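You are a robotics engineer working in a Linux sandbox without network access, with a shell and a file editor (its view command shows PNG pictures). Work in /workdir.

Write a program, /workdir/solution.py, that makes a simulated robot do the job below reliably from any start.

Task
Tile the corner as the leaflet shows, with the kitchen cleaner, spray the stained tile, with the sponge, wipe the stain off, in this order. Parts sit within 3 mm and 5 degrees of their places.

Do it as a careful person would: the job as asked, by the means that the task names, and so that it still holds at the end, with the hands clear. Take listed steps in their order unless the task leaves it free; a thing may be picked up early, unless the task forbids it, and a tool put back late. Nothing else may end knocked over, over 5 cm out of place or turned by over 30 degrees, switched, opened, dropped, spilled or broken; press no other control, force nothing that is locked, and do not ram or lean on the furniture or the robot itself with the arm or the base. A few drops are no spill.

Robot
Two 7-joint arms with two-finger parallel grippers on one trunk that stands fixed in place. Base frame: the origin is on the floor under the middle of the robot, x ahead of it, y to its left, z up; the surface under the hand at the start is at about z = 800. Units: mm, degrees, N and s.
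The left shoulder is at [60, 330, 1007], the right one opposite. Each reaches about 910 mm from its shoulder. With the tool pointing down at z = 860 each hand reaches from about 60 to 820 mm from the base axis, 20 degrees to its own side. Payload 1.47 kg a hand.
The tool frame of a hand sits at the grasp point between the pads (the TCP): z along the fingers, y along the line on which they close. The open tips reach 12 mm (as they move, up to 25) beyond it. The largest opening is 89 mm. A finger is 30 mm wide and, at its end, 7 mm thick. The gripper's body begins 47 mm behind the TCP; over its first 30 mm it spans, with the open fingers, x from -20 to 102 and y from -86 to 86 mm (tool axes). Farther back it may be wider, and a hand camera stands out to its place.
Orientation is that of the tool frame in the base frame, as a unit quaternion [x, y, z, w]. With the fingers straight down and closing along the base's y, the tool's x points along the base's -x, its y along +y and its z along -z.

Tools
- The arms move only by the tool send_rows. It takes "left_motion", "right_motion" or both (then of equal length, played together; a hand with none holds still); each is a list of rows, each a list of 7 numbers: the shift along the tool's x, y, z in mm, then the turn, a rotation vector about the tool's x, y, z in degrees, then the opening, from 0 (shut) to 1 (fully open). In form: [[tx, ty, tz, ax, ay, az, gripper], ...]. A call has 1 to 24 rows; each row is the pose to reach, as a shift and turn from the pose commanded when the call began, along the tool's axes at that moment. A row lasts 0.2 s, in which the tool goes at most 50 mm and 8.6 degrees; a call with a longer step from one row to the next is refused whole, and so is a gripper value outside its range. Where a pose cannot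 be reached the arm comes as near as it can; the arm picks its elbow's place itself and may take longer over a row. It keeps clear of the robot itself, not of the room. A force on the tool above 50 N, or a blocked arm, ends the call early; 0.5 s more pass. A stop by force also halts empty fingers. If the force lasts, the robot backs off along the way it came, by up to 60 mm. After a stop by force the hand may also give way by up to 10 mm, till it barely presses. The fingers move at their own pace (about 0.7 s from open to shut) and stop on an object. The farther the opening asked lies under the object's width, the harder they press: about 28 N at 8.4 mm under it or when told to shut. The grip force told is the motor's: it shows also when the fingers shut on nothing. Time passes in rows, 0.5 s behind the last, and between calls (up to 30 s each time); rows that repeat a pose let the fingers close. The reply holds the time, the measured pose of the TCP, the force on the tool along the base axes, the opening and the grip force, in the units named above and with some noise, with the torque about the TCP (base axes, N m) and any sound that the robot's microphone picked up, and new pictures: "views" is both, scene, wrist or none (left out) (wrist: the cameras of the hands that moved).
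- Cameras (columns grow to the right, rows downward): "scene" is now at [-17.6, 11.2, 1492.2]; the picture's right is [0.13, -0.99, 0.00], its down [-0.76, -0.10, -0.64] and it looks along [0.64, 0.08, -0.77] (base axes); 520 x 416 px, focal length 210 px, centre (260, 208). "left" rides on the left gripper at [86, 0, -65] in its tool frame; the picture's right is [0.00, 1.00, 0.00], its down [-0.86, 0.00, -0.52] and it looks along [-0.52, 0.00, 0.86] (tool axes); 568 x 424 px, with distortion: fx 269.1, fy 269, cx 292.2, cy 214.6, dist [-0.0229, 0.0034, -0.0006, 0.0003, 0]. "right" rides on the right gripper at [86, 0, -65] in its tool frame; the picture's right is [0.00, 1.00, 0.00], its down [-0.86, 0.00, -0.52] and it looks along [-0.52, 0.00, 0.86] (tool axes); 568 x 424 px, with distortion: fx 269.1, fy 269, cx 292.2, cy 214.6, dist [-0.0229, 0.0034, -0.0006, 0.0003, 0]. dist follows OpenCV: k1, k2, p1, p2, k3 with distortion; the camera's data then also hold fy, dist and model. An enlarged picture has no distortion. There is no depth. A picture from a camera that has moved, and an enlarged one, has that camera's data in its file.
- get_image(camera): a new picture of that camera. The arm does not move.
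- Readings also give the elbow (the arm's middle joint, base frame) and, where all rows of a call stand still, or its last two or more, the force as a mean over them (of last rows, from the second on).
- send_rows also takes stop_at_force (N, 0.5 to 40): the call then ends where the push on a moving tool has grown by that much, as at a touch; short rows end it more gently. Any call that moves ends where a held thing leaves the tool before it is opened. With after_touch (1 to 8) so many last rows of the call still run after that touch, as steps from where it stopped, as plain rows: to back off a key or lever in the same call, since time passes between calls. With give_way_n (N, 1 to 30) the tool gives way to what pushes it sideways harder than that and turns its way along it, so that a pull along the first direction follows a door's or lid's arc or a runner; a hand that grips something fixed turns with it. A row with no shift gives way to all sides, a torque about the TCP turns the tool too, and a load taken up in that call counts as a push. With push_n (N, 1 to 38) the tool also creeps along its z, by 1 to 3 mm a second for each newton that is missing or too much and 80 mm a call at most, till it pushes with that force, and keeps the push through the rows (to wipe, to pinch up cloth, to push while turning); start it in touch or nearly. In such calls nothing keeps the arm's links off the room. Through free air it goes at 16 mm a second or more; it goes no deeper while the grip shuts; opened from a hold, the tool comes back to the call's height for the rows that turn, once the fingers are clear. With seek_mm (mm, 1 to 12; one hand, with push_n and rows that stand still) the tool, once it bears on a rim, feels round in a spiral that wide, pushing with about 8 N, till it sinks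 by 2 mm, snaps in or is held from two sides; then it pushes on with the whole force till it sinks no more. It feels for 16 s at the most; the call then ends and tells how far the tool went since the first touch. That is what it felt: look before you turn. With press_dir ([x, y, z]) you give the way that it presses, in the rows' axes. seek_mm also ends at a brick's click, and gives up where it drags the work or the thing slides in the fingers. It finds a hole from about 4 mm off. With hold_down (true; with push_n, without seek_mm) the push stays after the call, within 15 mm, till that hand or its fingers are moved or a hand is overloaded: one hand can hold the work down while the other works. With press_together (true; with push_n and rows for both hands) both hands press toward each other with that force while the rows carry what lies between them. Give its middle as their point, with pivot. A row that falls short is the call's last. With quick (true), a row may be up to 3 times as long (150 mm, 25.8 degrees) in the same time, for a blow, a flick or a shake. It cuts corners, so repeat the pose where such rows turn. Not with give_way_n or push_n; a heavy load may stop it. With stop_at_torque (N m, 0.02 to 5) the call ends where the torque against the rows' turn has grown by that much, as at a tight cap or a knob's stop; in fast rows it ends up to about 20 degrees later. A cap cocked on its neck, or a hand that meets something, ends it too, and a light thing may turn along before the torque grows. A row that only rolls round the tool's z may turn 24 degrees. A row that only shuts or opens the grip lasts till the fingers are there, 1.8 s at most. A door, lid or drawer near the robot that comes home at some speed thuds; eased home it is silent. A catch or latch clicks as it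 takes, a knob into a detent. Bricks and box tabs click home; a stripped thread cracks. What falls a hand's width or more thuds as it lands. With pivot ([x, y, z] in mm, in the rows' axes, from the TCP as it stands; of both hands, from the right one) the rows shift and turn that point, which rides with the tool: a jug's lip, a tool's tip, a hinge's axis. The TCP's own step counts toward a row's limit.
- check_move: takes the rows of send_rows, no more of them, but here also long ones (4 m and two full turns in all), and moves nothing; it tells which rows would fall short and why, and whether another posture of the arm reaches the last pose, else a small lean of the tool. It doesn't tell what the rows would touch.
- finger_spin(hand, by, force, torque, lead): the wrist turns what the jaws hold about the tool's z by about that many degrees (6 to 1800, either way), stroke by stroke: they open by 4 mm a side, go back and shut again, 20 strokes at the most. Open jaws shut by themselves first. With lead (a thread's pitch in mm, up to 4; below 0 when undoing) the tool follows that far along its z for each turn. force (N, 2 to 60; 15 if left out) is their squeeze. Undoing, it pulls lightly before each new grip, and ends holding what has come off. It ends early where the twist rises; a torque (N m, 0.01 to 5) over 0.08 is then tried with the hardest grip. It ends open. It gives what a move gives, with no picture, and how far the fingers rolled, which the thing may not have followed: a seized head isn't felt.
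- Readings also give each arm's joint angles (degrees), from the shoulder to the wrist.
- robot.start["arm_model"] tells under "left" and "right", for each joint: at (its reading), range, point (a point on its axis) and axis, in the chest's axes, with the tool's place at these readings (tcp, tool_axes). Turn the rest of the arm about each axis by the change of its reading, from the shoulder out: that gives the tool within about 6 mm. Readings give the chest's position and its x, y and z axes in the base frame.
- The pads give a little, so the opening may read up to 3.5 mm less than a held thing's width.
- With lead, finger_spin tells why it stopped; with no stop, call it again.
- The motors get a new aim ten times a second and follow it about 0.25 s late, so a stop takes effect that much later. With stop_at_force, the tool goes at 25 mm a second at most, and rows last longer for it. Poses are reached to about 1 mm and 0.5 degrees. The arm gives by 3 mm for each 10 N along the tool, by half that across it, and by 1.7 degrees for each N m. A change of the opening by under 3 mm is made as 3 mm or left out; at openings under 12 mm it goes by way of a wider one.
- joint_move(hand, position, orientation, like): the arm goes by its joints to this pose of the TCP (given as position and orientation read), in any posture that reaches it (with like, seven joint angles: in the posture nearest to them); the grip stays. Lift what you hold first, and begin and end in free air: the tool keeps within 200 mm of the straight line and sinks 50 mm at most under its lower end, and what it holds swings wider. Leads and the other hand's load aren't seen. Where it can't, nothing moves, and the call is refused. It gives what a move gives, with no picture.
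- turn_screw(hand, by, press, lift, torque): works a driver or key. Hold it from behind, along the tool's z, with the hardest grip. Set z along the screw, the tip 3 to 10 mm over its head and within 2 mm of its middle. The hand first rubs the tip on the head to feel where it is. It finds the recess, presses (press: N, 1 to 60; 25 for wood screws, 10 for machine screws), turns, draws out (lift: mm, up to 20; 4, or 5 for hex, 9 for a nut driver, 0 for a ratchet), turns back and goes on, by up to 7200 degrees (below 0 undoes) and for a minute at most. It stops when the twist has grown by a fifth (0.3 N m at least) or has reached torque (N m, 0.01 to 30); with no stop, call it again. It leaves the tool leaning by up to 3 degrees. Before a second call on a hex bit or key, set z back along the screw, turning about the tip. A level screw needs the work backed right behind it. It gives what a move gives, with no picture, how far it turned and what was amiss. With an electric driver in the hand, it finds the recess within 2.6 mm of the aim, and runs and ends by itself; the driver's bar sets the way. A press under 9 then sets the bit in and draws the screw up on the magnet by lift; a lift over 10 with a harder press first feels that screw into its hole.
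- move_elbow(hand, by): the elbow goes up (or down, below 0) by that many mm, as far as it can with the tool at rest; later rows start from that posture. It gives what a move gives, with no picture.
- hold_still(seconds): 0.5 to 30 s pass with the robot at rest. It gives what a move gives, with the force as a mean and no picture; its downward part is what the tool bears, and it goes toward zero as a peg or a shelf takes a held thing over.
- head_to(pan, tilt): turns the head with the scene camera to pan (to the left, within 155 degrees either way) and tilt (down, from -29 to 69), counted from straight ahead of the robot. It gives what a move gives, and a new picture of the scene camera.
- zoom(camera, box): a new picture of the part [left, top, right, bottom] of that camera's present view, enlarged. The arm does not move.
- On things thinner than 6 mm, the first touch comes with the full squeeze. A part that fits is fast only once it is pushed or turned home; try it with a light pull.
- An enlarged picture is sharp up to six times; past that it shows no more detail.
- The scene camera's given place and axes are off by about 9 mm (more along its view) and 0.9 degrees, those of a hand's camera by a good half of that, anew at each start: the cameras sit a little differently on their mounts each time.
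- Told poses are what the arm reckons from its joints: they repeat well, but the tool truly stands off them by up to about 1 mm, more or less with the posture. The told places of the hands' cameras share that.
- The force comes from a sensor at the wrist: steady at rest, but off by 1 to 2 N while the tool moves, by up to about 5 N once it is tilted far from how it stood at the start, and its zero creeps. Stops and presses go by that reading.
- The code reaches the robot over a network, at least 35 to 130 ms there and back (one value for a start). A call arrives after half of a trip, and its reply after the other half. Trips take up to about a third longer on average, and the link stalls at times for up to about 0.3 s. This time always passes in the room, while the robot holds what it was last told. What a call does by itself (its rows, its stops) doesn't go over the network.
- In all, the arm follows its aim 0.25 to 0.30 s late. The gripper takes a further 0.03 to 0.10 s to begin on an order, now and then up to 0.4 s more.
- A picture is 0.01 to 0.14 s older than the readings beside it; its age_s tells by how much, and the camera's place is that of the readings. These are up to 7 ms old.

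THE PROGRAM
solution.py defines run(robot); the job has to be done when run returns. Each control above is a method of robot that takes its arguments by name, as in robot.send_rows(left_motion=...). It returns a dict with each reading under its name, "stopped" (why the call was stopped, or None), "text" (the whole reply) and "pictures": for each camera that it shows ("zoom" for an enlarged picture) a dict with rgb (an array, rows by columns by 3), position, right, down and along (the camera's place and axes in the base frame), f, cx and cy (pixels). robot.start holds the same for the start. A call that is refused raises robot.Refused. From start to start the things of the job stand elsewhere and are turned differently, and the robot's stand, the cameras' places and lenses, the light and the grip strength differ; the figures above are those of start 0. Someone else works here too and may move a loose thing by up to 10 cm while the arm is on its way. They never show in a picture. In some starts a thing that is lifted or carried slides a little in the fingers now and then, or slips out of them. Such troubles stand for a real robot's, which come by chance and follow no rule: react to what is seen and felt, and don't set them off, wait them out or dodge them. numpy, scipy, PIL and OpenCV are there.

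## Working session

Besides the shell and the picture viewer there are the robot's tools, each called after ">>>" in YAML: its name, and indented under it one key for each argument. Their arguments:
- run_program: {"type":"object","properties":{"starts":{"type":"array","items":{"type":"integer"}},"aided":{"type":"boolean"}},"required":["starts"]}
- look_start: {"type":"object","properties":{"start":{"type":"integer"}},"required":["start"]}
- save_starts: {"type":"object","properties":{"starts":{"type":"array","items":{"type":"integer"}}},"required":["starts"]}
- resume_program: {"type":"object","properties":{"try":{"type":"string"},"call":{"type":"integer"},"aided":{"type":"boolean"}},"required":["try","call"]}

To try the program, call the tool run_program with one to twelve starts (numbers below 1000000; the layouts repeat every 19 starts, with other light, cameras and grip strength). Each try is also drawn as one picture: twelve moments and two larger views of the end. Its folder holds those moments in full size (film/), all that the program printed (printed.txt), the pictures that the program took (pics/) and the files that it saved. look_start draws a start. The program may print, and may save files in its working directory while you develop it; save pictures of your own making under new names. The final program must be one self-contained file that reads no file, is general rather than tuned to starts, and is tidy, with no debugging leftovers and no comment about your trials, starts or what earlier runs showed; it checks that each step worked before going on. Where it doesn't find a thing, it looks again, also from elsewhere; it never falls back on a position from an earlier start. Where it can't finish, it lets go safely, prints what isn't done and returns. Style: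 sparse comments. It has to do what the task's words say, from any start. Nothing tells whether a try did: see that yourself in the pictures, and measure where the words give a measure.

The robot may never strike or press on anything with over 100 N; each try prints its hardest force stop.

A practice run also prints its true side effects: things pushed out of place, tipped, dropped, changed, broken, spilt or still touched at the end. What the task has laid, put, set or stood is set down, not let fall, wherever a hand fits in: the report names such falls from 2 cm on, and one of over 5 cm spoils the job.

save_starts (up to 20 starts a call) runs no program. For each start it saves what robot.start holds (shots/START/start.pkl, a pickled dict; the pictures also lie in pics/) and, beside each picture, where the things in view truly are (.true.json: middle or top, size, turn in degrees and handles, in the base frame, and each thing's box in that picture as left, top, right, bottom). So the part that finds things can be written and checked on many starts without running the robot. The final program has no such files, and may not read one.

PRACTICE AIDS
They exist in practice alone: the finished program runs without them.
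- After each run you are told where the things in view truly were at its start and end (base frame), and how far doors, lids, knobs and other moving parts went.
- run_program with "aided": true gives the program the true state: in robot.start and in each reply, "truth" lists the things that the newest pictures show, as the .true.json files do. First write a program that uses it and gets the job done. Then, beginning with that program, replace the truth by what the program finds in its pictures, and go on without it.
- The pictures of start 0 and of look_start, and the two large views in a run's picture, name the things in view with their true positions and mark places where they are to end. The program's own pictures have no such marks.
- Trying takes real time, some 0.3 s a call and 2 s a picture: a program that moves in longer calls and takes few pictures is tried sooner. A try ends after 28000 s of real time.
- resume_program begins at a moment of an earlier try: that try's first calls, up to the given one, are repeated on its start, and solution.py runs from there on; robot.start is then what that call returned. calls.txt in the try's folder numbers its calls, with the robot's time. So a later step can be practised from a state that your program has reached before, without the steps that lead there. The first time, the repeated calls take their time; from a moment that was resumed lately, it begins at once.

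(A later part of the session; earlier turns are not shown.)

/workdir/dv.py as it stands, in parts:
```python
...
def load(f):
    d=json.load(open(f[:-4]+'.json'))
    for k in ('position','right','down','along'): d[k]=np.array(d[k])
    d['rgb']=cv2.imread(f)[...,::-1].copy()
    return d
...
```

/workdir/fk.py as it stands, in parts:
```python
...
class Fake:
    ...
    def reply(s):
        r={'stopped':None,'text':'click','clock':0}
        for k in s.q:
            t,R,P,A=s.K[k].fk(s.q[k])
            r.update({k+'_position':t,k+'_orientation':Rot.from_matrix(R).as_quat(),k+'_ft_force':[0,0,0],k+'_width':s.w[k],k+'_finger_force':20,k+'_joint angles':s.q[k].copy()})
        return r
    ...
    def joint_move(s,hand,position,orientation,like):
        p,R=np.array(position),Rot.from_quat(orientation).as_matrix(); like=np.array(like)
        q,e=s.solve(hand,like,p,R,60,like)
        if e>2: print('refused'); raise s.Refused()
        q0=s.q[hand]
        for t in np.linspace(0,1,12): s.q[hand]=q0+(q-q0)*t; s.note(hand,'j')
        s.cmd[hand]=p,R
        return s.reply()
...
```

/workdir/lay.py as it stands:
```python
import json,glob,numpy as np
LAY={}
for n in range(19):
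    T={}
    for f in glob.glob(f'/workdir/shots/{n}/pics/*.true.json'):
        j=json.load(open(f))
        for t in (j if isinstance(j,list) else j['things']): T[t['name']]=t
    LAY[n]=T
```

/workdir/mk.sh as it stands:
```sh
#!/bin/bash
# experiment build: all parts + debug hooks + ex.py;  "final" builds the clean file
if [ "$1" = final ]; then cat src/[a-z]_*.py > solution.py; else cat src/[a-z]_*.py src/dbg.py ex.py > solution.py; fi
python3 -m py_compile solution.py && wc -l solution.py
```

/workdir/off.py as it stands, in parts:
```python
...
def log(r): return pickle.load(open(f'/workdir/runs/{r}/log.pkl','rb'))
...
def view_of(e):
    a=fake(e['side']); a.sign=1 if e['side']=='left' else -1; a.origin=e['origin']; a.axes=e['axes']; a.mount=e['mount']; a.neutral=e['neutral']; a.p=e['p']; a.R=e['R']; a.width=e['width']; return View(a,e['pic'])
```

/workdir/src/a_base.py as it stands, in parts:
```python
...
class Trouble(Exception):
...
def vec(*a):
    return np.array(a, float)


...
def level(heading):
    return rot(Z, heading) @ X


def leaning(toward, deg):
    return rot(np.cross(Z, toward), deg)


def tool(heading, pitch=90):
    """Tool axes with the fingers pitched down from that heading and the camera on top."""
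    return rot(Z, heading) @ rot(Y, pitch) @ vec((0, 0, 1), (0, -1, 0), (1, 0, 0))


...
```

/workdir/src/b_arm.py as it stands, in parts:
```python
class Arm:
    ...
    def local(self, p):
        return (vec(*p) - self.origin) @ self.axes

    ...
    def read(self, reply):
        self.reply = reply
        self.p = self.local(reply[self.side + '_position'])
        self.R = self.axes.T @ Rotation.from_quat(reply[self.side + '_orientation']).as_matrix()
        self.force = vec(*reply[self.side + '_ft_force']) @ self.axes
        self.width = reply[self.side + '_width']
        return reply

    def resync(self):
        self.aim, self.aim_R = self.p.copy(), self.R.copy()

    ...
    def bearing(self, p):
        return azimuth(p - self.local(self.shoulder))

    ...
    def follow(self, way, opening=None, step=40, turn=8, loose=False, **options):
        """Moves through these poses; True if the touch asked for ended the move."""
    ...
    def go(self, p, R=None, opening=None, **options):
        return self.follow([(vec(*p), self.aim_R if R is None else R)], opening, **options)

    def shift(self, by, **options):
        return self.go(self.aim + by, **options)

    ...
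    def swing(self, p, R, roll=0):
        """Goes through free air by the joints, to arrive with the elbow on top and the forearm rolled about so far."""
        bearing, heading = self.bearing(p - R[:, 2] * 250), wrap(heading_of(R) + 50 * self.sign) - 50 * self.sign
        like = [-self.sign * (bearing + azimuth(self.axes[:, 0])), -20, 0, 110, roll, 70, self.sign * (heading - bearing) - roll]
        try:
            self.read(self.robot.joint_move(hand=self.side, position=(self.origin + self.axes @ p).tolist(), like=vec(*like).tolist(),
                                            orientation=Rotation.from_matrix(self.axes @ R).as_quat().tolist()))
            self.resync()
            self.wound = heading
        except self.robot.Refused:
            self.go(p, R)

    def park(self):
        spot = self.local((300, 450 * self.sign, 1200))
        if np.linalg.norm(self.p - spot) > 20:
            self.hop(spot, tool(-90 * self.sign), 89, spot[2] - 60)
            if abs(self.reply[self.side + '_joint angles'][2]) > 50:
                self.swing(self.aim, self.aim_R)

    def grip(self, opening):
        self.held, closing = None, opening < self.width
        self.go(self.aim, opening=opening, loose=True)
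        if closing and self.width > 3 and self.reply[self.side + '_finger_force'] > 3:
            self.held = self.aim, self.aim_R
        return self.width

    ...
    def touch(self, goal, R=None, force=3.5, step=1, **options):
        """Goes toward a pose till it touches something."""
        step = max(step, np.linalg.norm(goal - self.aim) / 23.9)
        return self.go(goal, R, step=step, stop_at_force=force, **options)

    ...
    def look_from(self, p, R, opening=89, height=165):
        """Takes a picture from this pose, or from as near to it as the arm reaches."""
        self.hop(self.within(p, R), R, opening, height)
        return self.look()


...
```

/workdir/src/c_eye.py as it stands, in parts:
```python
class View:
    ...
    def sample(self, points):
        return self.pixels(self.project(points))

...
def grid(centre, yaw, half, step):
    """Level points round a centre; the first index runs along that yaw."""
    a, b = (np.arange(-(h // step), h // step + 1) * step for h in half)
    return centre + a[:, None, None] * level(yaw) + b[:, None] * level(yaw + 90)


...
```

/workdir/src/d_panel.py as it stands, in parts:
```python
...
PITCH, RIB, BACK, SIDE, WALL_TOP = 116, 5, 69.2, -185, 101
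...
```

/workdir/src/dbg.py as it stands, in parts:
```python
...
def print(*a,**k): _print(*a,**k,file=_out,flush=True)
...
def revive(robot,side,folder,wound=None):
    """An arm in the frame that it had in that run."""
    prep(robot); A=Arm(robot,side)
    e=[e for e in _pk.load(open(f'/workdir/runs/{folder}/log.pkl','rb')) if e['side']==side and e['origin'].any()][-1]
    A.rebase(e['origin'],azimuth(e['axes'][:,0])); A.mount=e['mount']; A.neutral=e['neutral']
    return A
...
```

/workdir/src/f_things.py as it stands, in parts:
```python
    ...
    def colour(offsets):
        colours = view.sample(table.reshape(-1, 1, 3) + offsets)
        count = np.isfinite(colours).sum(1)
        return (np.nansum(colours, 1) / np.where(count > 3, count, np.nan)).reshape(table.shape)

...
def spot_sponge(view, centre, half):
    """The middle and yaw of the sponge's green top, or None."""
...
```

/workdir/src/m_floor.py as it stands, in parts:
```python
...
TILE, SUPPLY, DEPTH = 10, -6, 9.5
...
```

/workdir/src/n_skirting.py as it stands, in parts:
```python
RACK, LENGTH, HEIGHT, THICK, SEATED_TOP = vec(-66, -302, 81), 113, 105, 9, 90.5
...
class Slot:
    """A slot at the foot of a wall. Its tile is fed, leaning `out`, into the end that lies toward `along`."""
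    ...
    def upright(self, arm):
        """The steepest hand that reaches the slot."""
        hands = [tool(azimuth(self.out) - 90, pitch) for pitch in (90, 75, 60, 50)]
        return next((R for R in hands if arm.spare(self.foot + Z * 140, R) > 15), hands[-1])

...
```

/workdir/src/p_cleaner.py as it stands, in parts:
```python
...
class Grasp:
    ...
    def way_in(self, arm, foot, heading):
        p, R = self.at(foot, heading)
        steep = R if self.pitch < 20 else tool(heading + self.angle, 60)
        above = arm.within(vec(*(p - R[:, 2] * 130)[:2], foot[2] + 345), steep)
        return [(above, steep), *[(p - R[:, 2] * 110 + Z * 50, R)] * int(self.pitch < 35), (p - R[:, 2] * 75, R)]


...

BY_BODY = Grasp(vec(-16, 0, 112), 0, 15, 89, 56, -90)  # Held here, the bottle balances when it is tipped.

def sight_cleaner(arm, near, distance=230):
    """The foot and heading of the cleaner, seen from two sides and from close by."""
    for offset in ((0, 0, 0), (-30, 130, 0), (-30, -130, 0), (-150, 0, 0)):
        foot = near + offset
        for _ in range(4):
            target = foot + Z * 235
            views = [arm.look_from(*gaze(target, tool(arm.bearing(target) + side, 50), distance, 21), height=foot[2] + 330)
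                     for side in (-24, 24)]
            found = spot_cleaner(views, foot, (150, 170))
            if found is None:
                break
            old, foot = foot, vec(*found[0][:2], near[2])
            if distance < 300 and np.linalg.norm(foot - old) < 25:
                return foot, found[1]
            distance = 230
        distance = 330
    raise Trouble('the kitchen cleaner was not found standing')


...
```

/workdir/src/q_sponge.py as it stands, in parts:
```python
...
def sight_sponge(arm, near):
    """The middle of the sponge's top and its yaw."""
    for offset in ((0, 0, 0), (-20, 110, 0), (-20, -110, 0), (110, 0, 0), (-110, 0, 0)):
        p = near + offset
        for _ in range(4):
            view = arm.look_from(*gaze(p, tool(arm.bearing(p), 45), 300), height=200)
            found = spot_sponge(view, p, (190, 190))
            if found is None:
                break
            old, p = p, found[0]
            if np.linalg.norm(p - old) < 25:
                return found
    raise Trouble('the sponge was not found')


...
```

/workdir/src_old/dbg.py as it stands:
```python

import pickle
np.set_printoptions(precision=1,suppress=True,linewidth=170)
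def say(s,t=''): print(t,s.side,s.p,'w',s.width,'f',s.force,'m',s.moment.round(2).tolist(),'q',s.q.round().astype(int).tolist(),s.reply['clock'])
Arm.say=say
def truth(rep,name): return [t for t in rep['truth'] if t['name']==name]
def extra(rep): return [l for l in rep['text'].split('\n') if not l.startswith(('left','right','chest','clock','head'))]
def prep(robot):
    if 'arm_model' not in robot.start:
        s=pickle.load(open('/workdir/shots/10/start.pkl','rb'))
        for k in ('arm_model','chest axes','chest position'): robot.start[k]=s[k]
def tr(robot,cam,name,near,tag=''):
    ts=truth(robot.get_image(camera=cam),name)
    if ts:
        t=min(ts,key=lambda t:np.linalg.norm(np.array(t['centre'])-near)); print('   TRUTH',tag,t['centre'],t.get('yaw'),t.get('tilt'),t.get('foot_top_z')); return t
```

```bash
cd /workdir; python3 - <<'E'
s=open('src/p_cleaner.py').read()
s=s.replace('''        steep = R if self.pitch < 20 else tool(heading + self.angle, 60)
''','''        steep = tool(heading + self.angle + self.roll / 3, 60 + self.roll / 2)
''').replace('89, 56, -90)','89, 56, -60)')
open('src/p_cleaner.py','w').write(s)
E
SEED=1 python3 fk.py v 12 2 0 | grep -v " l " | grep "(0,15)\|spray\|(-95" | cut -c1-130
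```

```text
12 r take_cleaner(-95,42)   [-18.  25.   9.  93.  36.  19. -50.] q3 -25.0 11.0 lim 77 elbz 1246 sv 49 jz 295
12 r carry_cleaner(-95,42)  [ -1. -49.  44. 143.  24.  31.  11.] q3 3.0 44.0 lim 38 elbz 1227 sv 54 jz 0
12 r set_cleaner(-95,42)    [  4. -51.  31. 123.  18.  73.  13.] q3 31.0 51.0 lim 29 elbz 1186 sv 81 jz 0
12 r take_cleaner(0,15)     [  88.  -15.  -28.  153. -128.   49.  143.] q3 -28.0 -3.0 lim 15 elbz 1250 sv 77 jz 280
12 r spray                  [103. -11. -16. 128. -30.  69. 109.] q3 -28.0 -13.0 lim 29 elbz 1297 sv 76 jz 0
12 r spray                  [103. -11. -16. 128. -30.  69. 109.] q3 -16.0 -16.0 lim 53 elbz 1304 sv 101 jz 0
12 r spray                  [  87.  -18.  -26.  152. -126.   48.  138.] q3 -26.0 -13.0 lim 29 elbz 1297 sv 76 jz 0
12 r set_cleaner(0,15)      [ 93. -37.  -2. 132. -62.  84.  93.] q3 -27.0 -2.0 lim 15 elbz 1250 sv 76 jz 0
12 r take_cleaner(-95,42)   [ 42. -33.   5. 148. -41.  27.  59.] q3 -24.0 6.0 lim 31 elbz 1205 sv 63 jz 340
12 r carry_cleaner(-95,42)  [ 126.  -34. -127.   91.  -19.   22.  -12.] q3 -127.0 5.0 lim 35 elbz 1233 sv 38 jz 0
12 r set_cleaner(-95,42)    [ 113.  -23. -115.   83.  -14.   57.  -13.] q3 -132.0 -113.0 lim 43 elbz 1218 sv 53 jz 0
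12 lim 15@tak(0,15) elb 1116@sig sv 38@car(-95,42) q3 -132@set(-95,42) jz 280@tak(0,15) L lim 31@squ carries 5 
2 r take_cleaner(0,15)     [  75.   -2.  -29.  138. -144.   37.  155.] q3 -29.0 34.0 lim 17 elbz 1266 sv 65 jz 300
2 r spray                  [ 90.  -8. -18. 127. -32.  58.  91.] q3 -29.0 -16.0 lim 22 elbz 1302 sv 62 jz 0
2 r spray                  [ 90.  -8. -18. 127. -32.  58.  91.] q3 -18.0 -18.0 lim 54 elbz 1304 sv 93 jz 0
2 r spray                  [  74.   -4.  -28.  138. -142.   35.  151.] q3 -28.0 -16.0 lim 24 elbz 1303 sv 62 jz 0
2 r set_cleaner(0,15)      [ 75. -33.  -6. 131. -64.  65.  85.] q3 -28.0 -6.0 lim 15 elbz 1274 sv 63 jz 0
2 lim 15@set(0,15) elb 1131@sig sv 27@car(70,28) q3 -59@set(70,28) jz 294@tak(70,28) L lim 42@squ carries 3 
0 r take_cleaner(-95,42)   [  5.  20.   3. 104.  18.   9. -22.] q3 -22.0 4.0 lim 66 elbz 1261 sv 32 jz 295
0 r carry_cleaner(-95,42)  [ 13. -28.  39. 133. -14.  27.  42.] q3 -2.0 39.0 lim 48 elbz 1267 sv 41 jz 0
0 r set_cleaner(-95,42)    [ 28. -31.  27. 116.  -2.  67.  32.] q3 27.0 47.0 lim 40 elbz 1266 sv 60 jz 0
0 r take_cleaner(0,15)     [  83.   -3.  -18.  141. -122.   48.  144.] q3 -20.0 -3.0 lim 27 elbz 1274 sv 78 jz 289
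0 r spray                  [ 98. -13. -14. 132. -33.  56.  87.] q3 -18.0 -7.0 lim 33 elbz 1303 sv 76 jz 0
0 r spray                  [ 98. -13. -14. 132. -33.  56.  87.] q3 -14.0 -14.0 lim 49 elbz 1304 sv 95 jz 0
0 r spray                  [  82.   -5.  -17.  141. -120.   46.  140.] q3 -17.0 -7.0 lim 35 elbz 1303 sv 76 jz 0
0 r set_cleaner(0,15)      [ 92. -23.  -2. 122. -62.  81.  96.] q3 -17.0 -2.0 lim 26 elbz 1290 sv 77 jz 0
0 r take_cleaner(-95,42)   [ 47. -19.   7. 136. -47.  27.  66.] q3 -22.0 8.0 lim 41 elbz 1255 sv 56 jz 340
0 r carry_cleaner(-95,42)  [ 39.  21. -36.  98.  43.  20. -37.] q3 -46.0 7.0 lim 46 elbz 1265 sv 49 jz 0
0 r set_cleaner(-95,42)    [ 50.   6. -48.  94.  12.  52. -14.] q3 -48.0 -26.0 lim 68 elbz 1252 sv 37 jz 0
0 lim 26@set(0,15) elb 1173@sig sv 27@sig q3 -82@sig jz 289@tak(0,15) L lim 11@squ carries 5 
```

```bash
cd /workdir; python3 - <<'E'
s=open('src/p_cleaner.py').read()
s=s.replace('for side in (-24, 24)]','for side in (24, -24)]')
open('src/p_cleaner.py','w').write(s)
s=open('src/b_arm.py').read()
old=s[s.index("        try:\n            self.read(self.robot.joint_move"):s.index("    def park(self)")]
new='''        pose = {'position': (self.origin + self.axes @ p).tolist(), 'orientation': Rotation.from_matrix(self.axes @ R).as_quat().tolist()}
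        for _ in range(2):
            try:
                stopped = self.read(self.robot.joint_move(hand=self.side, like=vec(*like).tolist(), **pose))['stopped']
            except self.robot.Refused:
                self.go(p, R)
                continue
            self.resync()
            self.wound = heading
            if stopped:
                raise Trouble(f'the {self.side} arm was {stopped}')
            return

'''
s=s.replace(old,new)
open('src/b_arm.py','w').write(s)
E
for i in 1 2; do (SEED=$i python3 fk.py s > v/fk$i.txt &) ; done; sleep 22; cat v/fk[12].txt | sort -n -s -k1,1
```

```text
0 lim 26@set(0,15) elb 1163@sig sv 34@tak(-95,42) q3 -46@set(-95,42) jz 295@tak(-95,42) L lim 11@squ carries 5 
0 lim 26@set(0,15) elb 1163@sig sv 31@tak(-95,42) q3 -47@sig jz 295@tak(-95,42) L lim 11@squ carries 5 
1 lim 15@tak(0,15) elb 1084@sig sv 44@tak(180,40) q3 -41@sig jz 295@tak(180,40) L lim 31@squ carries 5 
1 lim 15@tak(0,15) elb 1091@sig sv 42@set(180,40) q3 -41@sig jz 295@tak(180,40) L lim 31@squ carries 5 
2 lim 15@set(0,15) elb 1109@sig sv 28@car(72,28) q3 -62@car(72,28) jz 295@tak(72,28) L lim 42@squ carries 3 
2 lim 15@set(0,15) elb 1186@sig sv 50@set(81,42) q3 -48@sig jz 295@tak(81,42) L lim 42@squ carries 3 
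3 lim 15@set(0,15) elb 1184@set(86,42) sv 44@set(86,42) q3 -48@sig jz 295@tak(86,42) L lim 42@squ carries 3 
3 lim 15@set(0,15) elb 1186@sig sv 49@set(75,42) q3 -48@sig jz 295@tak(75,42) L lim 42@squ carries 3 
4 lim 18@tak(0,15) elb 1122@sig sv 28@car(180,40) q3 -40@sig jz 295@tak(180,40) L lim 17@squ carries 5 
4 lim 18@tak(0,15) elb 1122@sig sv 35@set(180,40) q3 -40@sig jz 295@tak(180,40) L lim 17@squ carries 5 
5 lim 26@set(0,15) elb 1163@sig sv 35@set(180,40) q3 -45@sig jz 295@tak(180,40) L lim 11@squ carries 5 
5 lim 26@set(0,15) elb 1163@sig sv 36@set(180,40) q3 -45@sig jz 295@tak(180,40) L lim 11@squ carries 5 
6 lim 15@tak(0,15) elb 1109@sig sv 32@car(17,28) q3 -38@sig jz 295@tak(17,28) L lim 23@squ carries 3 
6 lim 15@tak(0,15) elb 1109@sig sv 33@car(13,28) q3 -42@set(13,28) jz 295@tak(13,28) L lim 23@squ carries 3 
7 lim 15@tak(0,15) elb 1109@sig sv 37@set(-95,42) q3 -59@set(0,60) jz 295@tak(-95,42) L lim 23@squ carries 5 
7 lim 15@tak(0,15) elb 1109@sig sv 37@tak(-95,42) q3 -59@set(0,60) jz 295@tak(-95,42) L lim 23@squ carries 5 
8 lim 19@tak(0,15) elb 1148@sig sv 37@car(-95,42) q3 -87@sig jz 288@tak(-95,42) L lim 41@squ carries 5 
8 lim 19@tak(0,15) elb 1148@sig sv 48@car(-95,42) q3 -72@sig jz 289@tak(-95,42) L lim 41@squ carries 5 
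9 lim 21@set(0,15) elb 1159@sig sv 43@set(77,42) q3 -45@sig jz 295@tak(77,42) L lim 26@squ carries 3 
9 lim 21@set(0,15) elb 1159@sig sv 23@car(68,28) q3 -46@sig jz 295@tak(68,28) L lim 26@squ carries 3 
10 lim 15@tak(0,15) elb 1109@sig sv 20@set(7,28) q3 -49@set(7,28) jz 295@tak(7,28) L lim 31@squ carries 3 
10 lim 15@tak(0,15) elb 1109@sig sv 26@set(12,28) q3 -42@set(12,28) jz 294@tak(12,28) L lim 31@squ carries 3 
11 lim 15@tak(0,15) elb 1109@sig sv 44@set(180,40) q3 -41@sig jz 295@tak(180,40) L lim 31@squ carries 5 
11 lim 15@tak(0,15) elb 1109@sig sv 46@set(180,40) q3 -41@sig jz 295@tak(180,40) L lim 31@squ carries 5 
12 lim 15@tak(0,15) elb 1109@sig sv 19@car(-95,42) q3 -77@car(-95,42) jz 295@tak(-95,42) L lim 31@squ carries 5 
12 lim 15@tak(0,15) elb 1109@sig sv 29@car(-95,42) q3 -133@set(-95,42) jz 294@tak(-95,42) L lim 31@squ carries 5 
13 lim 15@tak(0,15) elb 1109@sig sv 30@tak(-95,42) q3 -65@sig jz 295@tak(-95,42) L lim 40@squ carries 5 
13 lim 15@tak(0,15) elb 1109@sig sv 28@car(-95,42) q3 -73@car(-95,42) jz 295@tak(-95,42) L lim 40@squ carries 5 
14 lim 18@tak(0,15) elb 1113@sig sv 41@tak(180,40) q3 -40@sig jz 295@tak(180,40) L lim 17@squ carries 5 
14 lim 18@tak(0,15) elb 1104@sig sv 46@tak(180,40) q3 -40@sig jz 295@tak(180,40) L lim 17@squ carries 5 
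15 lim 15@tak(0,15) elb 1082@sig sv 50@set(180,40) q3 -38@sig jz 293@tak(180,40) L lim 23@squ carries 5 
15 lim 15@tak(0,15) elb 1081@sig sv 50@set(180,40) q3 -38@sig jz 294@tak(180,40) L lim 23@squ carries 5 
16 lim 15@set(0,15) elb 1134@sig sv 27@car(60,28) q3 -59@set(60,28) jz 295@tak(60,28) L lim 36@squ carries 3 
16 lim 15@set(0,15) elb 1172@sig sv 23@car(61,28) q3 -62@set(61,28) jz 295@tak(61,28) L lim 36@squ carries 3 
17 lim 19@tak(0,15) elb 1148@sig sv 22@car(74,28) q3 -48@sig jz 295@tak(74,28) L lim 50@squ carries 3 
17 lim 19@tak(0,15) elb 1148@sig sv 47@tak(79,42) q3 -43@sig jz 295@tak(79,42) L lim 50@squ carries 3 
18 lim 19@tak(0,15) elb 1148@sig sv 36@tak(-95,42) q3 -47@set(-95,42) jz 295@tak(-95,42) L lim 50@squ carries 5 
18 lim 19@tak(0,15) elb 1148@sig sv 46@tak(-95,42) q3 -57@sig jz 293@tak(-95,42) L lim 50@squ carries 5 
```

```bash
cd /workdir; cat src/c_eye.py src/e_faces.py src/f_things.py
```

```text
class View:
    """A picture from a hand's camera. Colours are log brightness, red over blue, and green over both."""

    def __init__(self, arm, picture):
        self.arm, self.picture = arm, picture
        self.p, self.R = arm.p, arm.R
        self.told = arm.local(picture['position'])
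        self.told_axes = arm.axes.T @ vec(picture['right'], picture['down'], picture['along']).T
        r, g, b = np.log(cv2.GaussianBlur(picture['rgb'].astype('f4'), (0, 0), 0.7) + 6).transpose(2, 0, 1)
        self.colours = np.dstack([(r + g + b) / 3, r - b, g - (r + b) / 2])
        self.free = np.zeros(r.shape, 'u1')
        self.free[3:-3, 3:-3] = 1
        w, z = arm.width / 2, tip(arm.width)
        outline = [(w - 3, z + 3), (w + 12, z + 3), (w + 24, z - 45), (w + 45, z - 62), (w - 22, z - 70), (w - 4, z - 48)]
        for side in (1, -1):
            finger = vec(*[(x, side * y, z) for x in (-17, 17) for y, z in outline])
            uv = self.project(self.p + finger @ self.R.T).clip(-3000, 3000)
            cv2.fillPoly(self.free, [uv[:6].astype('i4')], 0)
            cv2.fillPoly(self.free, [uv[6:].astype('i4')], 0)
            for i in range(6):
                cv2.fillConvexPoly(self.free, uv[[i, (i + 1) % 6, (i + 1) % 6 + 6, i + 6]].astype('i4'), 0)

    @property
    def eye(self):
        return self.told + self.R @ self.arm.mount[:3]

    def project(self, points):
        pic = self.picture
        q = (points - self.eye) @ (self.R @ turned(self.arm.mount[3:]) @ self.R.T @ self.told_axes)
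        x, y = (np.clip(q[..., i] / np.maximum(q[..., 2], 0.1), -3, 3) for i in (0, 1))
        k1, k2, p1, p2, k3 = pic.get('dist', np.zeros(5))
        r = np.minimum(x * x + y * y, 2.5)
        u = x * k + 2 * p1 * x * y + p2 * (r + 2 * x * x)
        v = y * k + 2 * p2 * x * y + p1 * (r + 2 * y * y)
        return np.stack([pic['f'] * u + pic['cx'], pic.get('fy', pic['f']) * v + pic['cy']], -1) - 0.5

    def pixels(self, uv):
        """Colours at a table of picture positions; NaN where the fingers or the border are in the way."""
        uv = uv.astype('f4')
        colours = cv2.remap(self.colours, uv, None, cv2.INTER_LINEAR)
        colours[cv2.remap(self.free, uv, None, cv2.INTER_NEAREST) == 0] = np.nan
        return colours

    def sample(self, points):
        return self.pixels(self.project(points))

    def profiles(self, points, along, outward, offsets):
        """Colours across lines through these points, with the points' pixels and the lines' normals."""
        uv = self.project(points)
        t = unit(self.project(points + along) - uv + 1e-9)
        n = t[:, ::-1] * (1, -1)
        n *= np.sign(((self.project(points + outward) - uv) * n).sum(1))[:, None]
        across = uv[:, None] + offsets[..., None] * n[:, None]
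        return np.mean([self.pixels(across + k * t[:, None]) for k in (-3, -1.5, 0, 1.5, 3)], 0), uv, n

    def scale(self, points):
        return self.picture['f'] / np.maximum((points - self.eye) @ self.told_axes[:, 2], 1)


def grid(centre, yaw, half, step):
    """Level points round a centre; the first index runs along that yaw."""
    a, b = (np.arange(-(h // step), h // step + 1) * step for h in half)
    return centre + a[:, None, None] * level(yaw) + b[:, None] * level(yaw + 90)


def peaks(score, offsets):
    """Where each row is highest, between its samples, and how high."""
    score = np.nan_to_num(score, nan=-9)
    rows, k = np.arange(len(score)), score.argmax(1).clip(1, score.shape[1] - 2)
    a, b, c = (score[rows, k + i] for i in (-1, 0, 1))
    at = offsets[rows, k] + np.clip((a - c) / (2 * (a - 2 * b + c) - 1e-9), -1, 1) * (offsets[:, 1] - offsets[:, 0])
    return at, np.where((b >= a) & (b >= c) & (np.minimum(a, c) > -9), b, 0)


def softened(misses, scale):
    """Misses weighted so that stray ones count little in a fit."""
    return np.sign(misses) * scale * np.sqrt(np.log1p((misses / scale) ** 2))


def blocked(points, eye, boxes):
    """Which points lie behind one of these upright boxes, each given as its low and high corner."""
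    ray = (eye - points)[:, None, None] + 1e-9
    t = (boxes - points[:, None, None]) / ray
    enter, leave = t.min(2).max(-1), t.max(2).min(-1)
    return ((enter < leave) & (leave > 0) & (enter < 1)).any(1)


WEIGHTS = vec(1, 1.6, 1.6).astype('f4')


def rectangles(view, size, centre, half, yaws, wanted, step=1.5):
    """Level rectangles of this size with four clear edges and the wanted colour, best first, as (score, middle, yaw)."""
    def mean(image, a, b):
        return cv2.blur(image, (int(b / step) // 2 * 2 + 1, int(a / step) // 2 * 2 + 1))

    found, gap = [], 2
    for yaw in yaws:
        c, s = abs(level(yaw)[:2])
        table = grid(centre, yaw, (c * half[0] + s * half[1] + size[0] / 2 + 9, s * half[0] + c * half[1] + size[1] / 2 + 9), step)
        colours = view.sample(table)
        seen = np.isfinite(colours[..., :1]).astype('f4')
        colours = np.nan_to_num(colours)
        edges = []
        for i in (0, 1):
            both = np.roll(seen, gap, i) * np.roll(seen, -gap, i)
            jump = (np.roll(colours, gap, i) - np.roll(colours, -gap, i)) * both * WEIGHTS
            box = (0, size[1] * 0.7) if i == 0 else (size[0] * 0.85, 0)
            share = mean(both, *box)
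            strength = np.linalg.norm(mean(jump, *box), axis=2) / np.maximum(share, 0.5)
            strength = np.maximum(strength, 0.15 * (share < 0.3))
            edges += [np.roll(strength, round(k * size[i] / 2 / step), i) for k in (-1, 1)]
        inner = size[0] - 8, size[1] - 6
        share = mean(seen, *inner)[..., None]
        inside = mean(colours, *inner) / np.maximum(share, 0.1)
        spread = mean(colours[..., 1:] ** 2, *inner) / np.maximum(share, 0.1) - inside[..., 1:] ** 2
        score = np.sqrt(np.tanh(np.array(edges) / 0.6).prod(0)) ** 0.5 * np.exp(-spread.sum(2) / 0.02)
        score *= (share[..., 0] > 0.85) & wanted(inside - view.arm.neutral) & (abs(table - centre)[..., :2] <= half).all(2)
        for at in zip(*np.nonzero((score > 0.15) & (score == ndimage.maximum_filter(score, 9)))):
            found.append((score[at], table[at], yaw))
    best = []
    for item in sorted(found, key=lambda item: -item[0]):
        if all((abs((item[1] - p) @ rot(Z, yaw))[:2] > vec(*size) * 0.6 + 5).any() for _, p, yaw in best):
            best.append(item)
    return best


def fit_face(views, size, middle, R, give, sides=4):
    """Fits a rectangle's pose to its edges; `give` is how freely it may shift along its normal and turn about its axes.

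    Returns the pose and the share of each edge that was found where the pose has it."""
    points, outward, number = [], [], []
    for i, (d, length, width) in enumerate([(X, *size), (-X, *size), (Y, *size[::-1]), (-Y, *size[::-1])][:sides]):
        for s in np.linspace(-1, 1, 14 if width > 60 else 8) * (width / 2 - 5):
            points.append(d * length / 2 + np.cross(Z, d) * s)
            outward.append(d)
            number.append(i)
    points, outward, number = vec(*points), vec(*outward), np.array(number)
    state = np.zeros(6)
    for reach in (5, 3, 2):
        turn, seen, visible = R @ turned(state[3:]), [], []
        placed = middle + R @ state[:3] + points @ turn.T
        for view in views:
            scale = view.scale(placed)
            offsets = np.linspace(-1, 1, 33) * (reach * scale + 1)[:, None]
            (first, uv, n), (inner, *_), (outer, *_) = (
                view.profiles(placed, np.cross(Z, outward) @ turn.T, outward @ turn.T, offsets + d) for d in (-2.5, -0.9, 0.9))
            passed = np.fmax.accumulate(np.linalg.norm((first - first[:, :1]) * WEIGHTS, axis=2), 1)
            at, height = peaks(np.linalg.norm((outer - inner) * WEIGHTS, axis=2) * np.exp(-(passed / 0.25) ** 2), offsets)
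            clear = np.isfinite(outer[:, 16, 0]) & ~blocked(placed, view.eye, WALLS)
            ok = clear & (height > 0.05)
            seen.append((view, points[ok], (uv + at[:, None] * n)[ok], n[ok] / scale[ok, None], number[ok]))
            visible.append(number[clear])

        def misfit(s):
            edges = [((view.project(middle + R @ s[:3] + p @ (R @ turned(s[3:])).T) - uv) * n).sum(1) for view, p, uv, n, _ in seen]
            return np.concatenate([*edges, s / (30, 30, *give)])

        fit = optimize.least_squares(misfit, state, loss='cauchy', f_scale=max(reach / 5, 0.4))
        state = fit.x
    good = np.concatenate([item[4] for item in seen])[abs(fit.fun[:-6]) < 0.8]
    share = np.bincount(good, minlength=sides) / np.maximum(np.bincount(np.concatenate(visible), minlength=sides), 4)
    return middle + R @ state[:3], R @ turned(state[3:]), share


def glazed(colour):
    return (abs(colour[..., 1]) < 0.22) & (abs(colour[..., 2]) < 0.15)


def spot_standing(view, centre, half):
    """The middle and axes of the glaze of the nearest skirting tile that faces the view, or None."""
    table = grid(centre, 0, half, 1.5)

    def colour(offsets):
        colours = view.sample(table.reshape(-1, 1, 3) + offsets)
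        count = np.isfinite(colours).sum(1)
        return (np.nansum(colours, 1) / np.where(count > 3, count, np.nan)).reshape(table.shape)

    down, along = -Z * np.linspace(10, 85, 10)[:, None], Y * np.linspace(-48, 48, 10)[:, None]
    sides = [np.linalg.norm((colour(down + s * Y * 54) - colour(down + s * Y * 59)) * WEIGHTS, axis=2) for s in (1, -1)]
    top = colour(along + X * 4.5)
    edges = [np.linalg.norm((top - colour(along + d)) * WEIGHTS, axis=2) for d in (X * 13, -Z * 7)]
    score = np.nan_to_num(np.tanh(np.array(sides + edges) / 0.3).prod(0) ** 0.25) * glazed(top - view.arm.neutral)
    good = (score > max(0.35, 0.7 * score.max())) & (score == ndimage.maximum_filter(score, 15))
    for p in table[good]:
        middle, R, share = fit_face([view], (113, 85), p - Z * 42.5, vec(-Y, Z, -X).T, (10, 0.1, 10, 0.1), sides=3)
        if share.min() > 0.4 and share.mean() > 0.65:
            return middle - R[:, 1] * 10, R
    return None


def stain(view, middle, R):
    """How many square mm of the middle of a skirting tile's face are speckled dark."""
    a, b = np.meshgrid(np.arange(-48, 48.0), np.arange(-26, 26.0))
    light = view.sample(middle + a[..., None] * R[:, 0] + b[..., None] * R[:, 1])[..., 0]
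    light = np.nan_to_num(light, nan=np.nanmedian(light))
    return int((cv2.morphologyEx(light, cv2.MORPH_BLACKHAT, np.ones((11, 1)))[5:-5] > 0.1).sum())


def orange(colour):
    return np.clip((colour[..., 1] - 0.55) / 0.4, 0, 1) * np.clip((colour[..., 1] / 2 - colour[..., 2] - 0.25) / 0.15, 0, 1)


def green(colour):
    return (colour[..., 2] > 0.2) & (colour[..., 2] - colour[..., 1] / 2 > 0.2)


def patches(view, wanted, centre, half):
    """Patches of a colour on the level plane through that centre: their points, 2 mm apart, and whether they are seen whole."""
    table = grid(centre, 0, half, 2)
    colours = view.sample(table) - view.arm.neutral
    unseen = ndimage.binary_dilation(np.isnan(colours[..., 0]), border_value=1)
    labels, count = ndimage.label(wanted(colours) > 0.4)
    return [(table[labels == i], not unseen[labels == i].any())
            for i in np.nonzero(np.bincount(labels.ravel()) > 6)[0] if i]


def spot_sponge(view, centre, half):
    """The middle and yaw of the sponge's green top, or None."""
    for points, whole in patches(view, green, centre, half):
        middle, (a, b), yaw = cv2.minAreaRect(points[:, :2].astype('f4'))
        if whole and 78 < max(a, b) < 104 and 50 < min(a, b) < 72 and 4 * len(points) > 0.88 * a * b:
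            return vec(*middle, centre[2]), yaw + 90 * (a < b)
    return None


def prism(width, *outline):
    return vec(*[(x, y, z) for x, z in outline for y in (-width / 2, width / 2)])


def drum(*rings):
    return vec(*[level(a) * r + Z * z for a in range(0, 360, 30) for r, z in rings])


# The cleaner's neck, collar, trigger, nozzle and head, from the middle of its foot, and which of them are orange.
CLEANER = [(drum((12.7, 185), (12.7, 208)), 0), (drum((15.5, 208), (15.5, 226), (11, 240)), 1),
           (prism(10, (36, 243), (45, 243), (45, 201), (41, 201)), 1),
           (prism(13, (43, 251), (43, 265), (58, 251), (58, 265)), 1),
           (prism(25, (-41, 229), (-29, 262), (-20, 269), (43.5, 270), (43.5, 245)), 0)]


def likeness(views, foot, R):
    """How well a cleaner with this foot and these axes explains the orange in the views (0 to 1)."""
    common, total = 0, 50
    for view in views:
        order = (0, 1, 2, 3, 4) if (view.eye - foot) @ R[:, 0] < 43 else (0, 1, 2, 4, 3)
        outlines = [view.project(foot + CLEANER[i][0] @ R.T) for i in order]
        low, high = (np.vstack(outlines).min(0).astype(int) - 6).clip(0), (np.vstack(outlines).max(0).astype(int) + 7).clip(0)
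        window = slice(low[1], high[1]), slice(low[0], high[0])
        free = view.free[window]
        if not free.size:
            total += 200
            continue
        seen = orange(view.colours[window] - view.arm.neutral) * free
        drawn = np.zeros((free.shape[0] * 3, free.shape[1] * 3, 2), 'u1')
        for uv, i in zip(outlines, order):
            cv2.fillConvexPoly(drawn, cv2.convexHull(((uv - low) * 48 + 16).astype('i4')), (255 * CLEANER[i][1], 255), shift=4)
        paint, body = cv2.resize(drawn, free.shape[::-1], interpolation=cv2.INTER_AREA).transpose(2, 0, 1) / 255
        common += 2 * (paint * seen).sum()
        total += (paint ** 2 * free + seen ** 2 * np.maximum(body, 0.5 * cv2.dilate(body, np.ones((9, 9))))).sum()
    return common / total


def polish(misfit, start):
    simplex = start + 4 * np.eye(len(start) + 1, len(start), -1)
    return optimize.minimize(misfit, start, method='Nelder-Mead', options={'initial_simplex': simplex, 'xatol': 0.2, 'fatol': 0.002})


def spot_held(view, foot, B):
    """The foot of a cleaner held at about this pose and the angle by which it has swung between the pads, or None."""
    def pose(s):
        R = B @ rot(Y, s[2])
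        return foot + B @ (s[0], 0, s[1] + 235) - R[:, 2] * 235, R

    def misfit(s):
        return -likeness([view], *pose(s))

    guesses = sorted(product(range(-40, 41, 8), range(-40, 9, 8), range(-20, 21, 10)), key=misfit)[:3]
    best = min((polish(misfit, vec(*guess)) for guess in guesses), key=lambda fit: fit.fun)
    return (pose(best.x)[0], best.x[2]) if best.fun < -0.6 else None


def spot_cleaner(views, centre, half):
    """The foot and nozzle heading of the cleaner, tried round every small orange patch, or None."""
    guesses = []
    for view in views:
        for points, _ in patches(view, orange, centre + Z * 260, vec(*half) + 60):
            if len(points) < 250:
                tries = [np.r_[points.mean(0) - Z * 260 - level(h) * r, h] for h in range(0, 360, 8) for r in (50, 56)]
                guesses += sorted(((likeness(views, t[:3], rot(Z, t[3])), t) for t in tries), key=lambda guess: -guess[0])[:3]
    fits = [polish(lambda s: 1e-3 * (s[2] - centre[2]) ** 2 - likeness(views, s[:3], rot(Z, s[3])), t)
            for _, t in sorted(guesses, key=lambda guess: -guess[0])[:10]]
    best = min(fits, key=lambda fit: fit.fun, default=None)
    if best is None or best.fun > -0.68:
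        return None
    return best.x[:3], wrap(best.x[3])
```

```bash
cd /workdir; python3 - <<'E'
import pickle,cv2,numpy as np
L=[e for e in pickle.load(open('runs/059_start133/log.pkl','rb')) if e['tag']=='sight_sponge']
print(len(L))
for e in L: print(e['clock'],e['p'].round(),[(t['name'],t['centre'],t.get('yaw'),t.get('tilt')) for t in e['truth'] if t['name'] in('sponge','tiling leaflet')])
ims=[e['pic']['rgb'][...,::-1] for e in L[:6]]
while len(ims)<6: ims.append(ims[0]*0)
cv2.imwrite('v/a.png',cv2.resize(np.vstack([np.hstack(ims[:3]),np.hstack(ims[3:])]),None,fx=.8,fy=.8,interpolation=cv2.INTER_AREA))
E
grep spot_sp runs/059_start133/dbg.txt
```

```text
7
987.0 [ 157. -358.  183.] [('sponge', [586.0, -158.0, 816.0], None, None)]
988.9 [ 102. -352.  183.] [('sponge', [586.0, -158.0, 816.0], None, None), ('tiling leaflet', [419.0, -475.0, 933.0], -110.0, 0)]
1035.2 [ 102. -352.  182.] [('sponge', [583.0, -159.0, 816.0], None, None), ('tiling leaflet', [419.0, -475.0, 933.0], -110.0, 0)]
1037.5 [  89. -257.  182.] [('sponge', [583.0, -159.0, 816.0], None, None)]
1039.9 [  80. -445.  183.] [('sponge', [583.0, -159.0, 816.0], None, None), ('tiling leaflet', [421.0, -476.0, 933.0], -110.0, 0)]
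1042.4 [ 212. -348.  182.] [('sponge', [583.0, -159.0, 816.0], None, None)]
1045.2 [  -5. -359.  182.] [('sponge', [583.0, -159.0, 816.0], None, None), ('tiling leaflet', [440.0, -473.0, 933.0], -115.0, 0)]
    spot_sponge ([ 185.1 -325.3   -3. ] 3.37)
    spot_sponge ([ 184.9 -324.8   -3. ] 3.37)
    spot_sponge None
    spot_sponge None
    spot_sponge None
    spot_sponge None
    spot_sponge None
```

View /workdir/v/a.png

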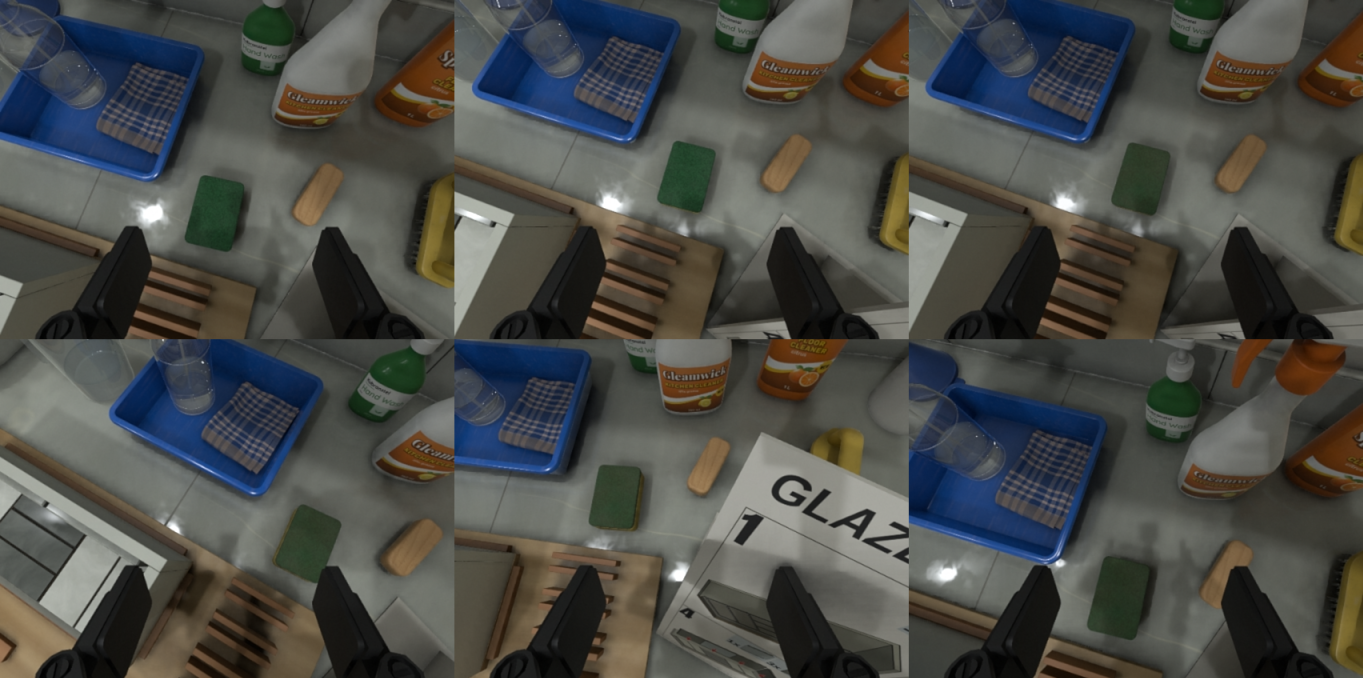

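```bash
cd /workdir; cat > t_sp.py <<'E'
from off import *
for f in sorted(glob.glob('runs/0[3-6]*/log.pkl')):
    try: L=pickle.load(open(f,'rb'))
    except Exception: continue
    for e in L:
        if e.get('tag')=='sight_sponge' and 'origin' in e:
            v=view_of(e); t=[t for t in e['truth'] if t['name']=='sponge']
            if not t: continue
            c=v.arm.local(t[0]['centre'])+Z*16
            col=(v.sample(grid(c,0,(18,18),2))-v.arm.neutral).reshape(-1,3)
            ring=(v.sample(np.array([[c+level(a)*68 for a in range(0,360,10)]]))-v.arm.neutral)[0]
            r=spot_sponge(v,c*(1,1,0)-Z*3,(190,190))
            print(f[5:-8],e['clock'],np.nanmedian(col,0),np.nanstd(col,0),'ring',np.nanmedian(ring,0),r and (r[0]-c,round(r[1])))
E
python3 t_sp.py
```

```text
043_start76 1078.0 [-0.76 -0.23  0.45] [0.04 0.02 0.02] ring [-0.02 -0.02  0.  ] (array([ 0.76, -0.84,  0.25]), 3)
043_start76 1080.1 [-0.72 -0.23  0.45] [0.04 0.02 0.02] ring [ 0.1  -0.03 -0.  ] (array([ 0.08, -0.35,  0.25]), 3)
043_start78 1058.4 [-0.92 -0.22  0.43] [0.04 0.02 0.03] ring [-0.15 -0.01 -0.  ] (array([-2.12,  0.16,  0.7 ]), 127)
059_start133 987.0 [-0.73 -0.23  0.43] [0.04 0.01 0.02] ring [-0.02 -0.02  0.  ] (array([ 0.4 , -1.74, -0.04]), 3)
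059_start133 988.9 [-0.68 -0.23  0.43] [0.03 0.01 0.02] ring [ 0.1  -0.02 -0.  ] (array([ 0.14, -1.18, -0.04]), 4)
059_start133 1035.2 [-0.7   0.04  0.25] [0.02 0.03 0.02] ring [ 0.03 -0.02 -0.  ] None
059_start133 1037.5 [-0.64  0.04  0.24] [0.04 0.03 0.02] ring [-0.06 -0.02  0.  ] None
059_start133 1039.9 [-0.6   0.04  0.24] [0.02 0.03 0.02] ring [ 0.05 -0.02 -0.  ] None
059_start133 1042.4 [-0.87  0.05  0.26] [0.03 0.03 0.03] ring [-0.18 -0.01  0.  ] None
059_start133 1045.2 [-0.61  0.04  0.24] [0.02 0.03 0.02] ring [ 0.06 -0.02 -0.  ] None
```

```bash
cd /workdir; python3 - <<'E'
s=open('src/f_things.py').read()
s=s.replace("(colour[..., 2] > 0.2) & (colour[..., 2] - colour[..., 1] / 2 > 0.2)","(colour[..., 2] > 0.11) & (colour[..., 2] - colour[..., 1] / 2 > 0.05)")
open('src/f_things.py','w').write(s)
s=open('src/q_sponge.py').read()
s=s.replace("tool(arm.bearing(p), 45), 300), height=200)","tool(arm.bearing(p), 45), 380), height=260)")
open('src/q_sponge.py','w').write(s)
E
python3 t_sp.py | cut -c1-20,95-; grep -n "pick_skirting" runs/059_start116/dbg.txt; awk '/pick_skirting/{n++} n>=1' runs/059_start116/dbg.txt | cut -c1-150
```

```text
043_start76 1078.0 [, -0.83,  0.25]), 3)
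043_start76 1080.1 [, -0.37,  0.25]), 4)
043_start78 1058.4 [,  0.44,  0.7 ]), 127)
059_start133 987.0 [, -2.05, -0.04]), 4)
059_start133 988.9 [, -1.27, -0.04]), 4)
059_start133 1035.2 1, -1.29, -0.04]), 3)
059_start133 1037.5 
059_start133 1039.9 7, -2.01, -0.04]), 3)
059_start133 1042.4 7, -1.53, -0.04]), 3)
059_start133 1045.2 6, -0.72, -0.04]), 4)
86:  pick_skirting [ -0.3   1.1 117.9] w 9.3 q[26,-14,-11,138,-3,56,-73] t552.1
95:  pick_skirting [-47.8   0.4 107.8] w 9.3 q[19,-4,-22,131,34,59,-112] t608.2
104:  pick_skirting [ -0.1  -0.8 115.8] w 9.3 q[14,5,-3,118,1,58,-79] t664.7
  pick_skirting [ -0.3   1.1 117.9] w 9.3 q[26,-14,-11,138,-3,56,-73] t552.1
    feel True -0.1    touch False [ 0.4 -0.4  0.6] F[-0.1  0.3 -2.1]
    touch False [ 1.  -0.4  0.1] F[ 0.2  0.1 -2.3]
  stand_skirting [69.2  0.   5. ] q[40,28,2,77,-6,70,-47] t579.5
   probe 87.78 for [54.2  0.  90.5]
  seat_skirting True
   spot_standing ([ -21.3 -301.9   25.8] R)
   stain 0
  sight_skirting ([ -16.8 -301.9   81. ] 0.21 False)
  pick_skirting [-47.8   0.4 107.8] w 9.3 q[19,-4,-22,131,34,59,-112] t608.2
    feel True -0.1    touch False [-0.3  0.  -0.5] F[-1.2  1.2 -1.5]
    touch False [ 0.3 -0.2  0.2] F[-0.8  1.2 -1.4]
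  stand_skirting [ 69.2 116.    5. ] q[42,28,-1,84,25,45,-65] t636.5
   probe 87.50 for [ 54.2 116.   90.5]
  seat_skirting True
   spot_standing ([  27.3 -302.1   25.6] R)
   stain 0
  sight_skirting ([  31.8 -302.2   81. ] -0.11 False)
  pick_skirting [ -0.1  -0.8 115.8] w 9.3 q[14,5,-3,118,1,58,-79] t664.7
    feel True -0.2    touch False [-0.7  0.7  0.9] F[-1.2  0.2 -1.6]
    touch False [-0.1  0.3  0.6] F[-0.3  0.1 -1.6]
  stand_skirting [  69.2 -116.     5. ] q[27,12,4,100,-4,62,-57] t690.5
   probe 100.88 for [  54.2 -116.    90.5]
   probe 102.98 for [  54.2 -146.    90.5]
   probe 97.18 for [ 54.2 -86.   90.5]
   probe 96.98 for [  54.2 -116.    90.5]
   probe 100.98 for [  54.2 -146.    90.5]
   probe 92.88 for [ 54.2 -86.   90.5]
   probe 96.88 for [  54.2 -116.    90.5]
   probe 101.08 for [  54.2 -146.    90.5]
   probe 92.98 for [ 54.2 -86.   90.5]
   probe 96.88 for [  54.2 -116.    90.5]
   probe 100.98 for [  54.2 -146.    90.5]
   probe 92.78 for [ 54.2 -86.   90.5]
   probe 96.68 for [  54.2 -116.    90.5]
   probe 101.18 for [  54.2 -146.    90.5]
   probe 92.38 for [ 54.2 -86.   90.5]
   probe 97.08 for [  54.2 -116.    90.5]
   probe 100.88 for [  54.2 -146.    90.5]
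   probe 92.78 for [ 54.2 -86.   90.5]
   seat_skirting RAISED Trouble('a skirting tile would not sink into its slot') [  53.1 -112.3  160.6] q [22, 4, 12, 114, -22, 42, -43] 939.5
  tile_walls RAISED Trouble('a skirting tile would not sink into its slot') [  53.1 -112.3  160.6] q [22, 4, 12, 114, -22, 42, -43] 939.5
Not done: setting the skirting, spraying and wiping the stain (a skirting tile would not sink into its slot).
```

```bash
cd /workdir; grep -n " 6[6-9][0-9]\.[0-9] s" runs/059_start116/calls.txt | cut -d: -f2 | tr '\n' '|'; cat ex_sk.py
```

```text
340 660.6 s send_rows|341 661.5 s send_rows|342 663.6 s send_rows|343 664.7 s send_rows|344 666.0 s send_rows|345 670.2 s send_rows|346 674.1 s send_rows|347 675.0 s send_rows|348 676.5 s send_rows|349 678.6 s send_rows|350 680.9 s send_rows|351 681.9 s send_rows|352 684.4 s send_rows|353 687.3 s send_rows|354 689.0 s send_rows|355 690.5 s send_rows|356 691.8 s send_rows|357 695.1 s send_rows|358 696.7 s send_rows|359 698.3 s send_rows|360 699.6 s send_rows|def run(robot):
  try:
    A=revive(robot,'right',FOLDER)
    _g=Arm.grip
    def g(self,o):
        if o==14: print('      release F',self.force,'M',self.reply['right_moment'],self.p-self.aim)
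        return _g(self,o)
    Arm.grip=g
    tile_walls(A)
  except Exception as e:
    import traceback; print(traceback.format_exc())
```

```bash
cd /workdir; cat > ex.py <<'E'
def run(robot):
    A=revive(robot,'right','059_start116'); A.opening=0; A.held=1
    slot=Slot(vec(BACK,-PITCH,RIB),-X,-Y); u,n=slot.along,slot.out; upright=slot.upright(A)
    def say(t):
        r=robot.get_image(camera='right'); ts=[x for x in r['truth'] if 'skirting' in x['name']]
        x=min(ts,key=lambda x:np.linalg.norm(A.local(x['centre'])-A.p))
        print(t,A.p,'F',A.force,'M',A.reply['right_moment'],A.local(x['centre']),{k:x[k] for k in x if k not in('name','centre','box','size')})
    say('felt')
    hold=vec(-0.1,-0.8,115.8); hold = upright.T @ vec(*(upright @ hold)[:2], TILE + 0.4 - A.p[2]); A.shift(Z*12)
    def pose(along, out, up, roll):
        M = leaning(n, 7) @ leaning(u, roll)
        corner = slot.foot + u * (LENGTH / 2 + along) + n * out + Z * up
        return corner - M @ (u * LENGTH / 2 - n * THICK / 2 + upright @ hold), M @ upright
    room,roll,nudge,press=2,3,0,1.5; arm=A
    arm.follow([pose(nudge + room, 12, 14, roll), pose(nudge + room, 4, 13, roll)], step=10, turn=3); arm.resync(); say('near')
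    arm.follow([pose(nudge + room, -press, 12, roll), pose(nudge - 2, -press, 6, roll)], step=2); say('wall')
    arm.touch(*pose(nudge - 2, -press, -2, roll), force=5); say('in')
    arm.go(*pose(nudge - 2, -0.3, -2, roll))
    arm.touch(*pose(nudge - 2, -0.3, -6.5, roll), force=2.5, step=0.5); say('dip')
    arm.follow([pose(nudge + 2.2, -0.3, -5.5, roll)], step=1, turn=0.5); say('fed')
    arm.follow([pose(nudge + 1.8, -0.3, -5.5, 0.5)], step=1, turn=0.5); say('level')
    arm.grip(14); say('open')
    arm.shift(Z*40,step=10); say('up')
    A.look_from(vec(-90,-116,150),tool(0,30)); 
E
./mk.sh
```

```text
1414 solution.py
```

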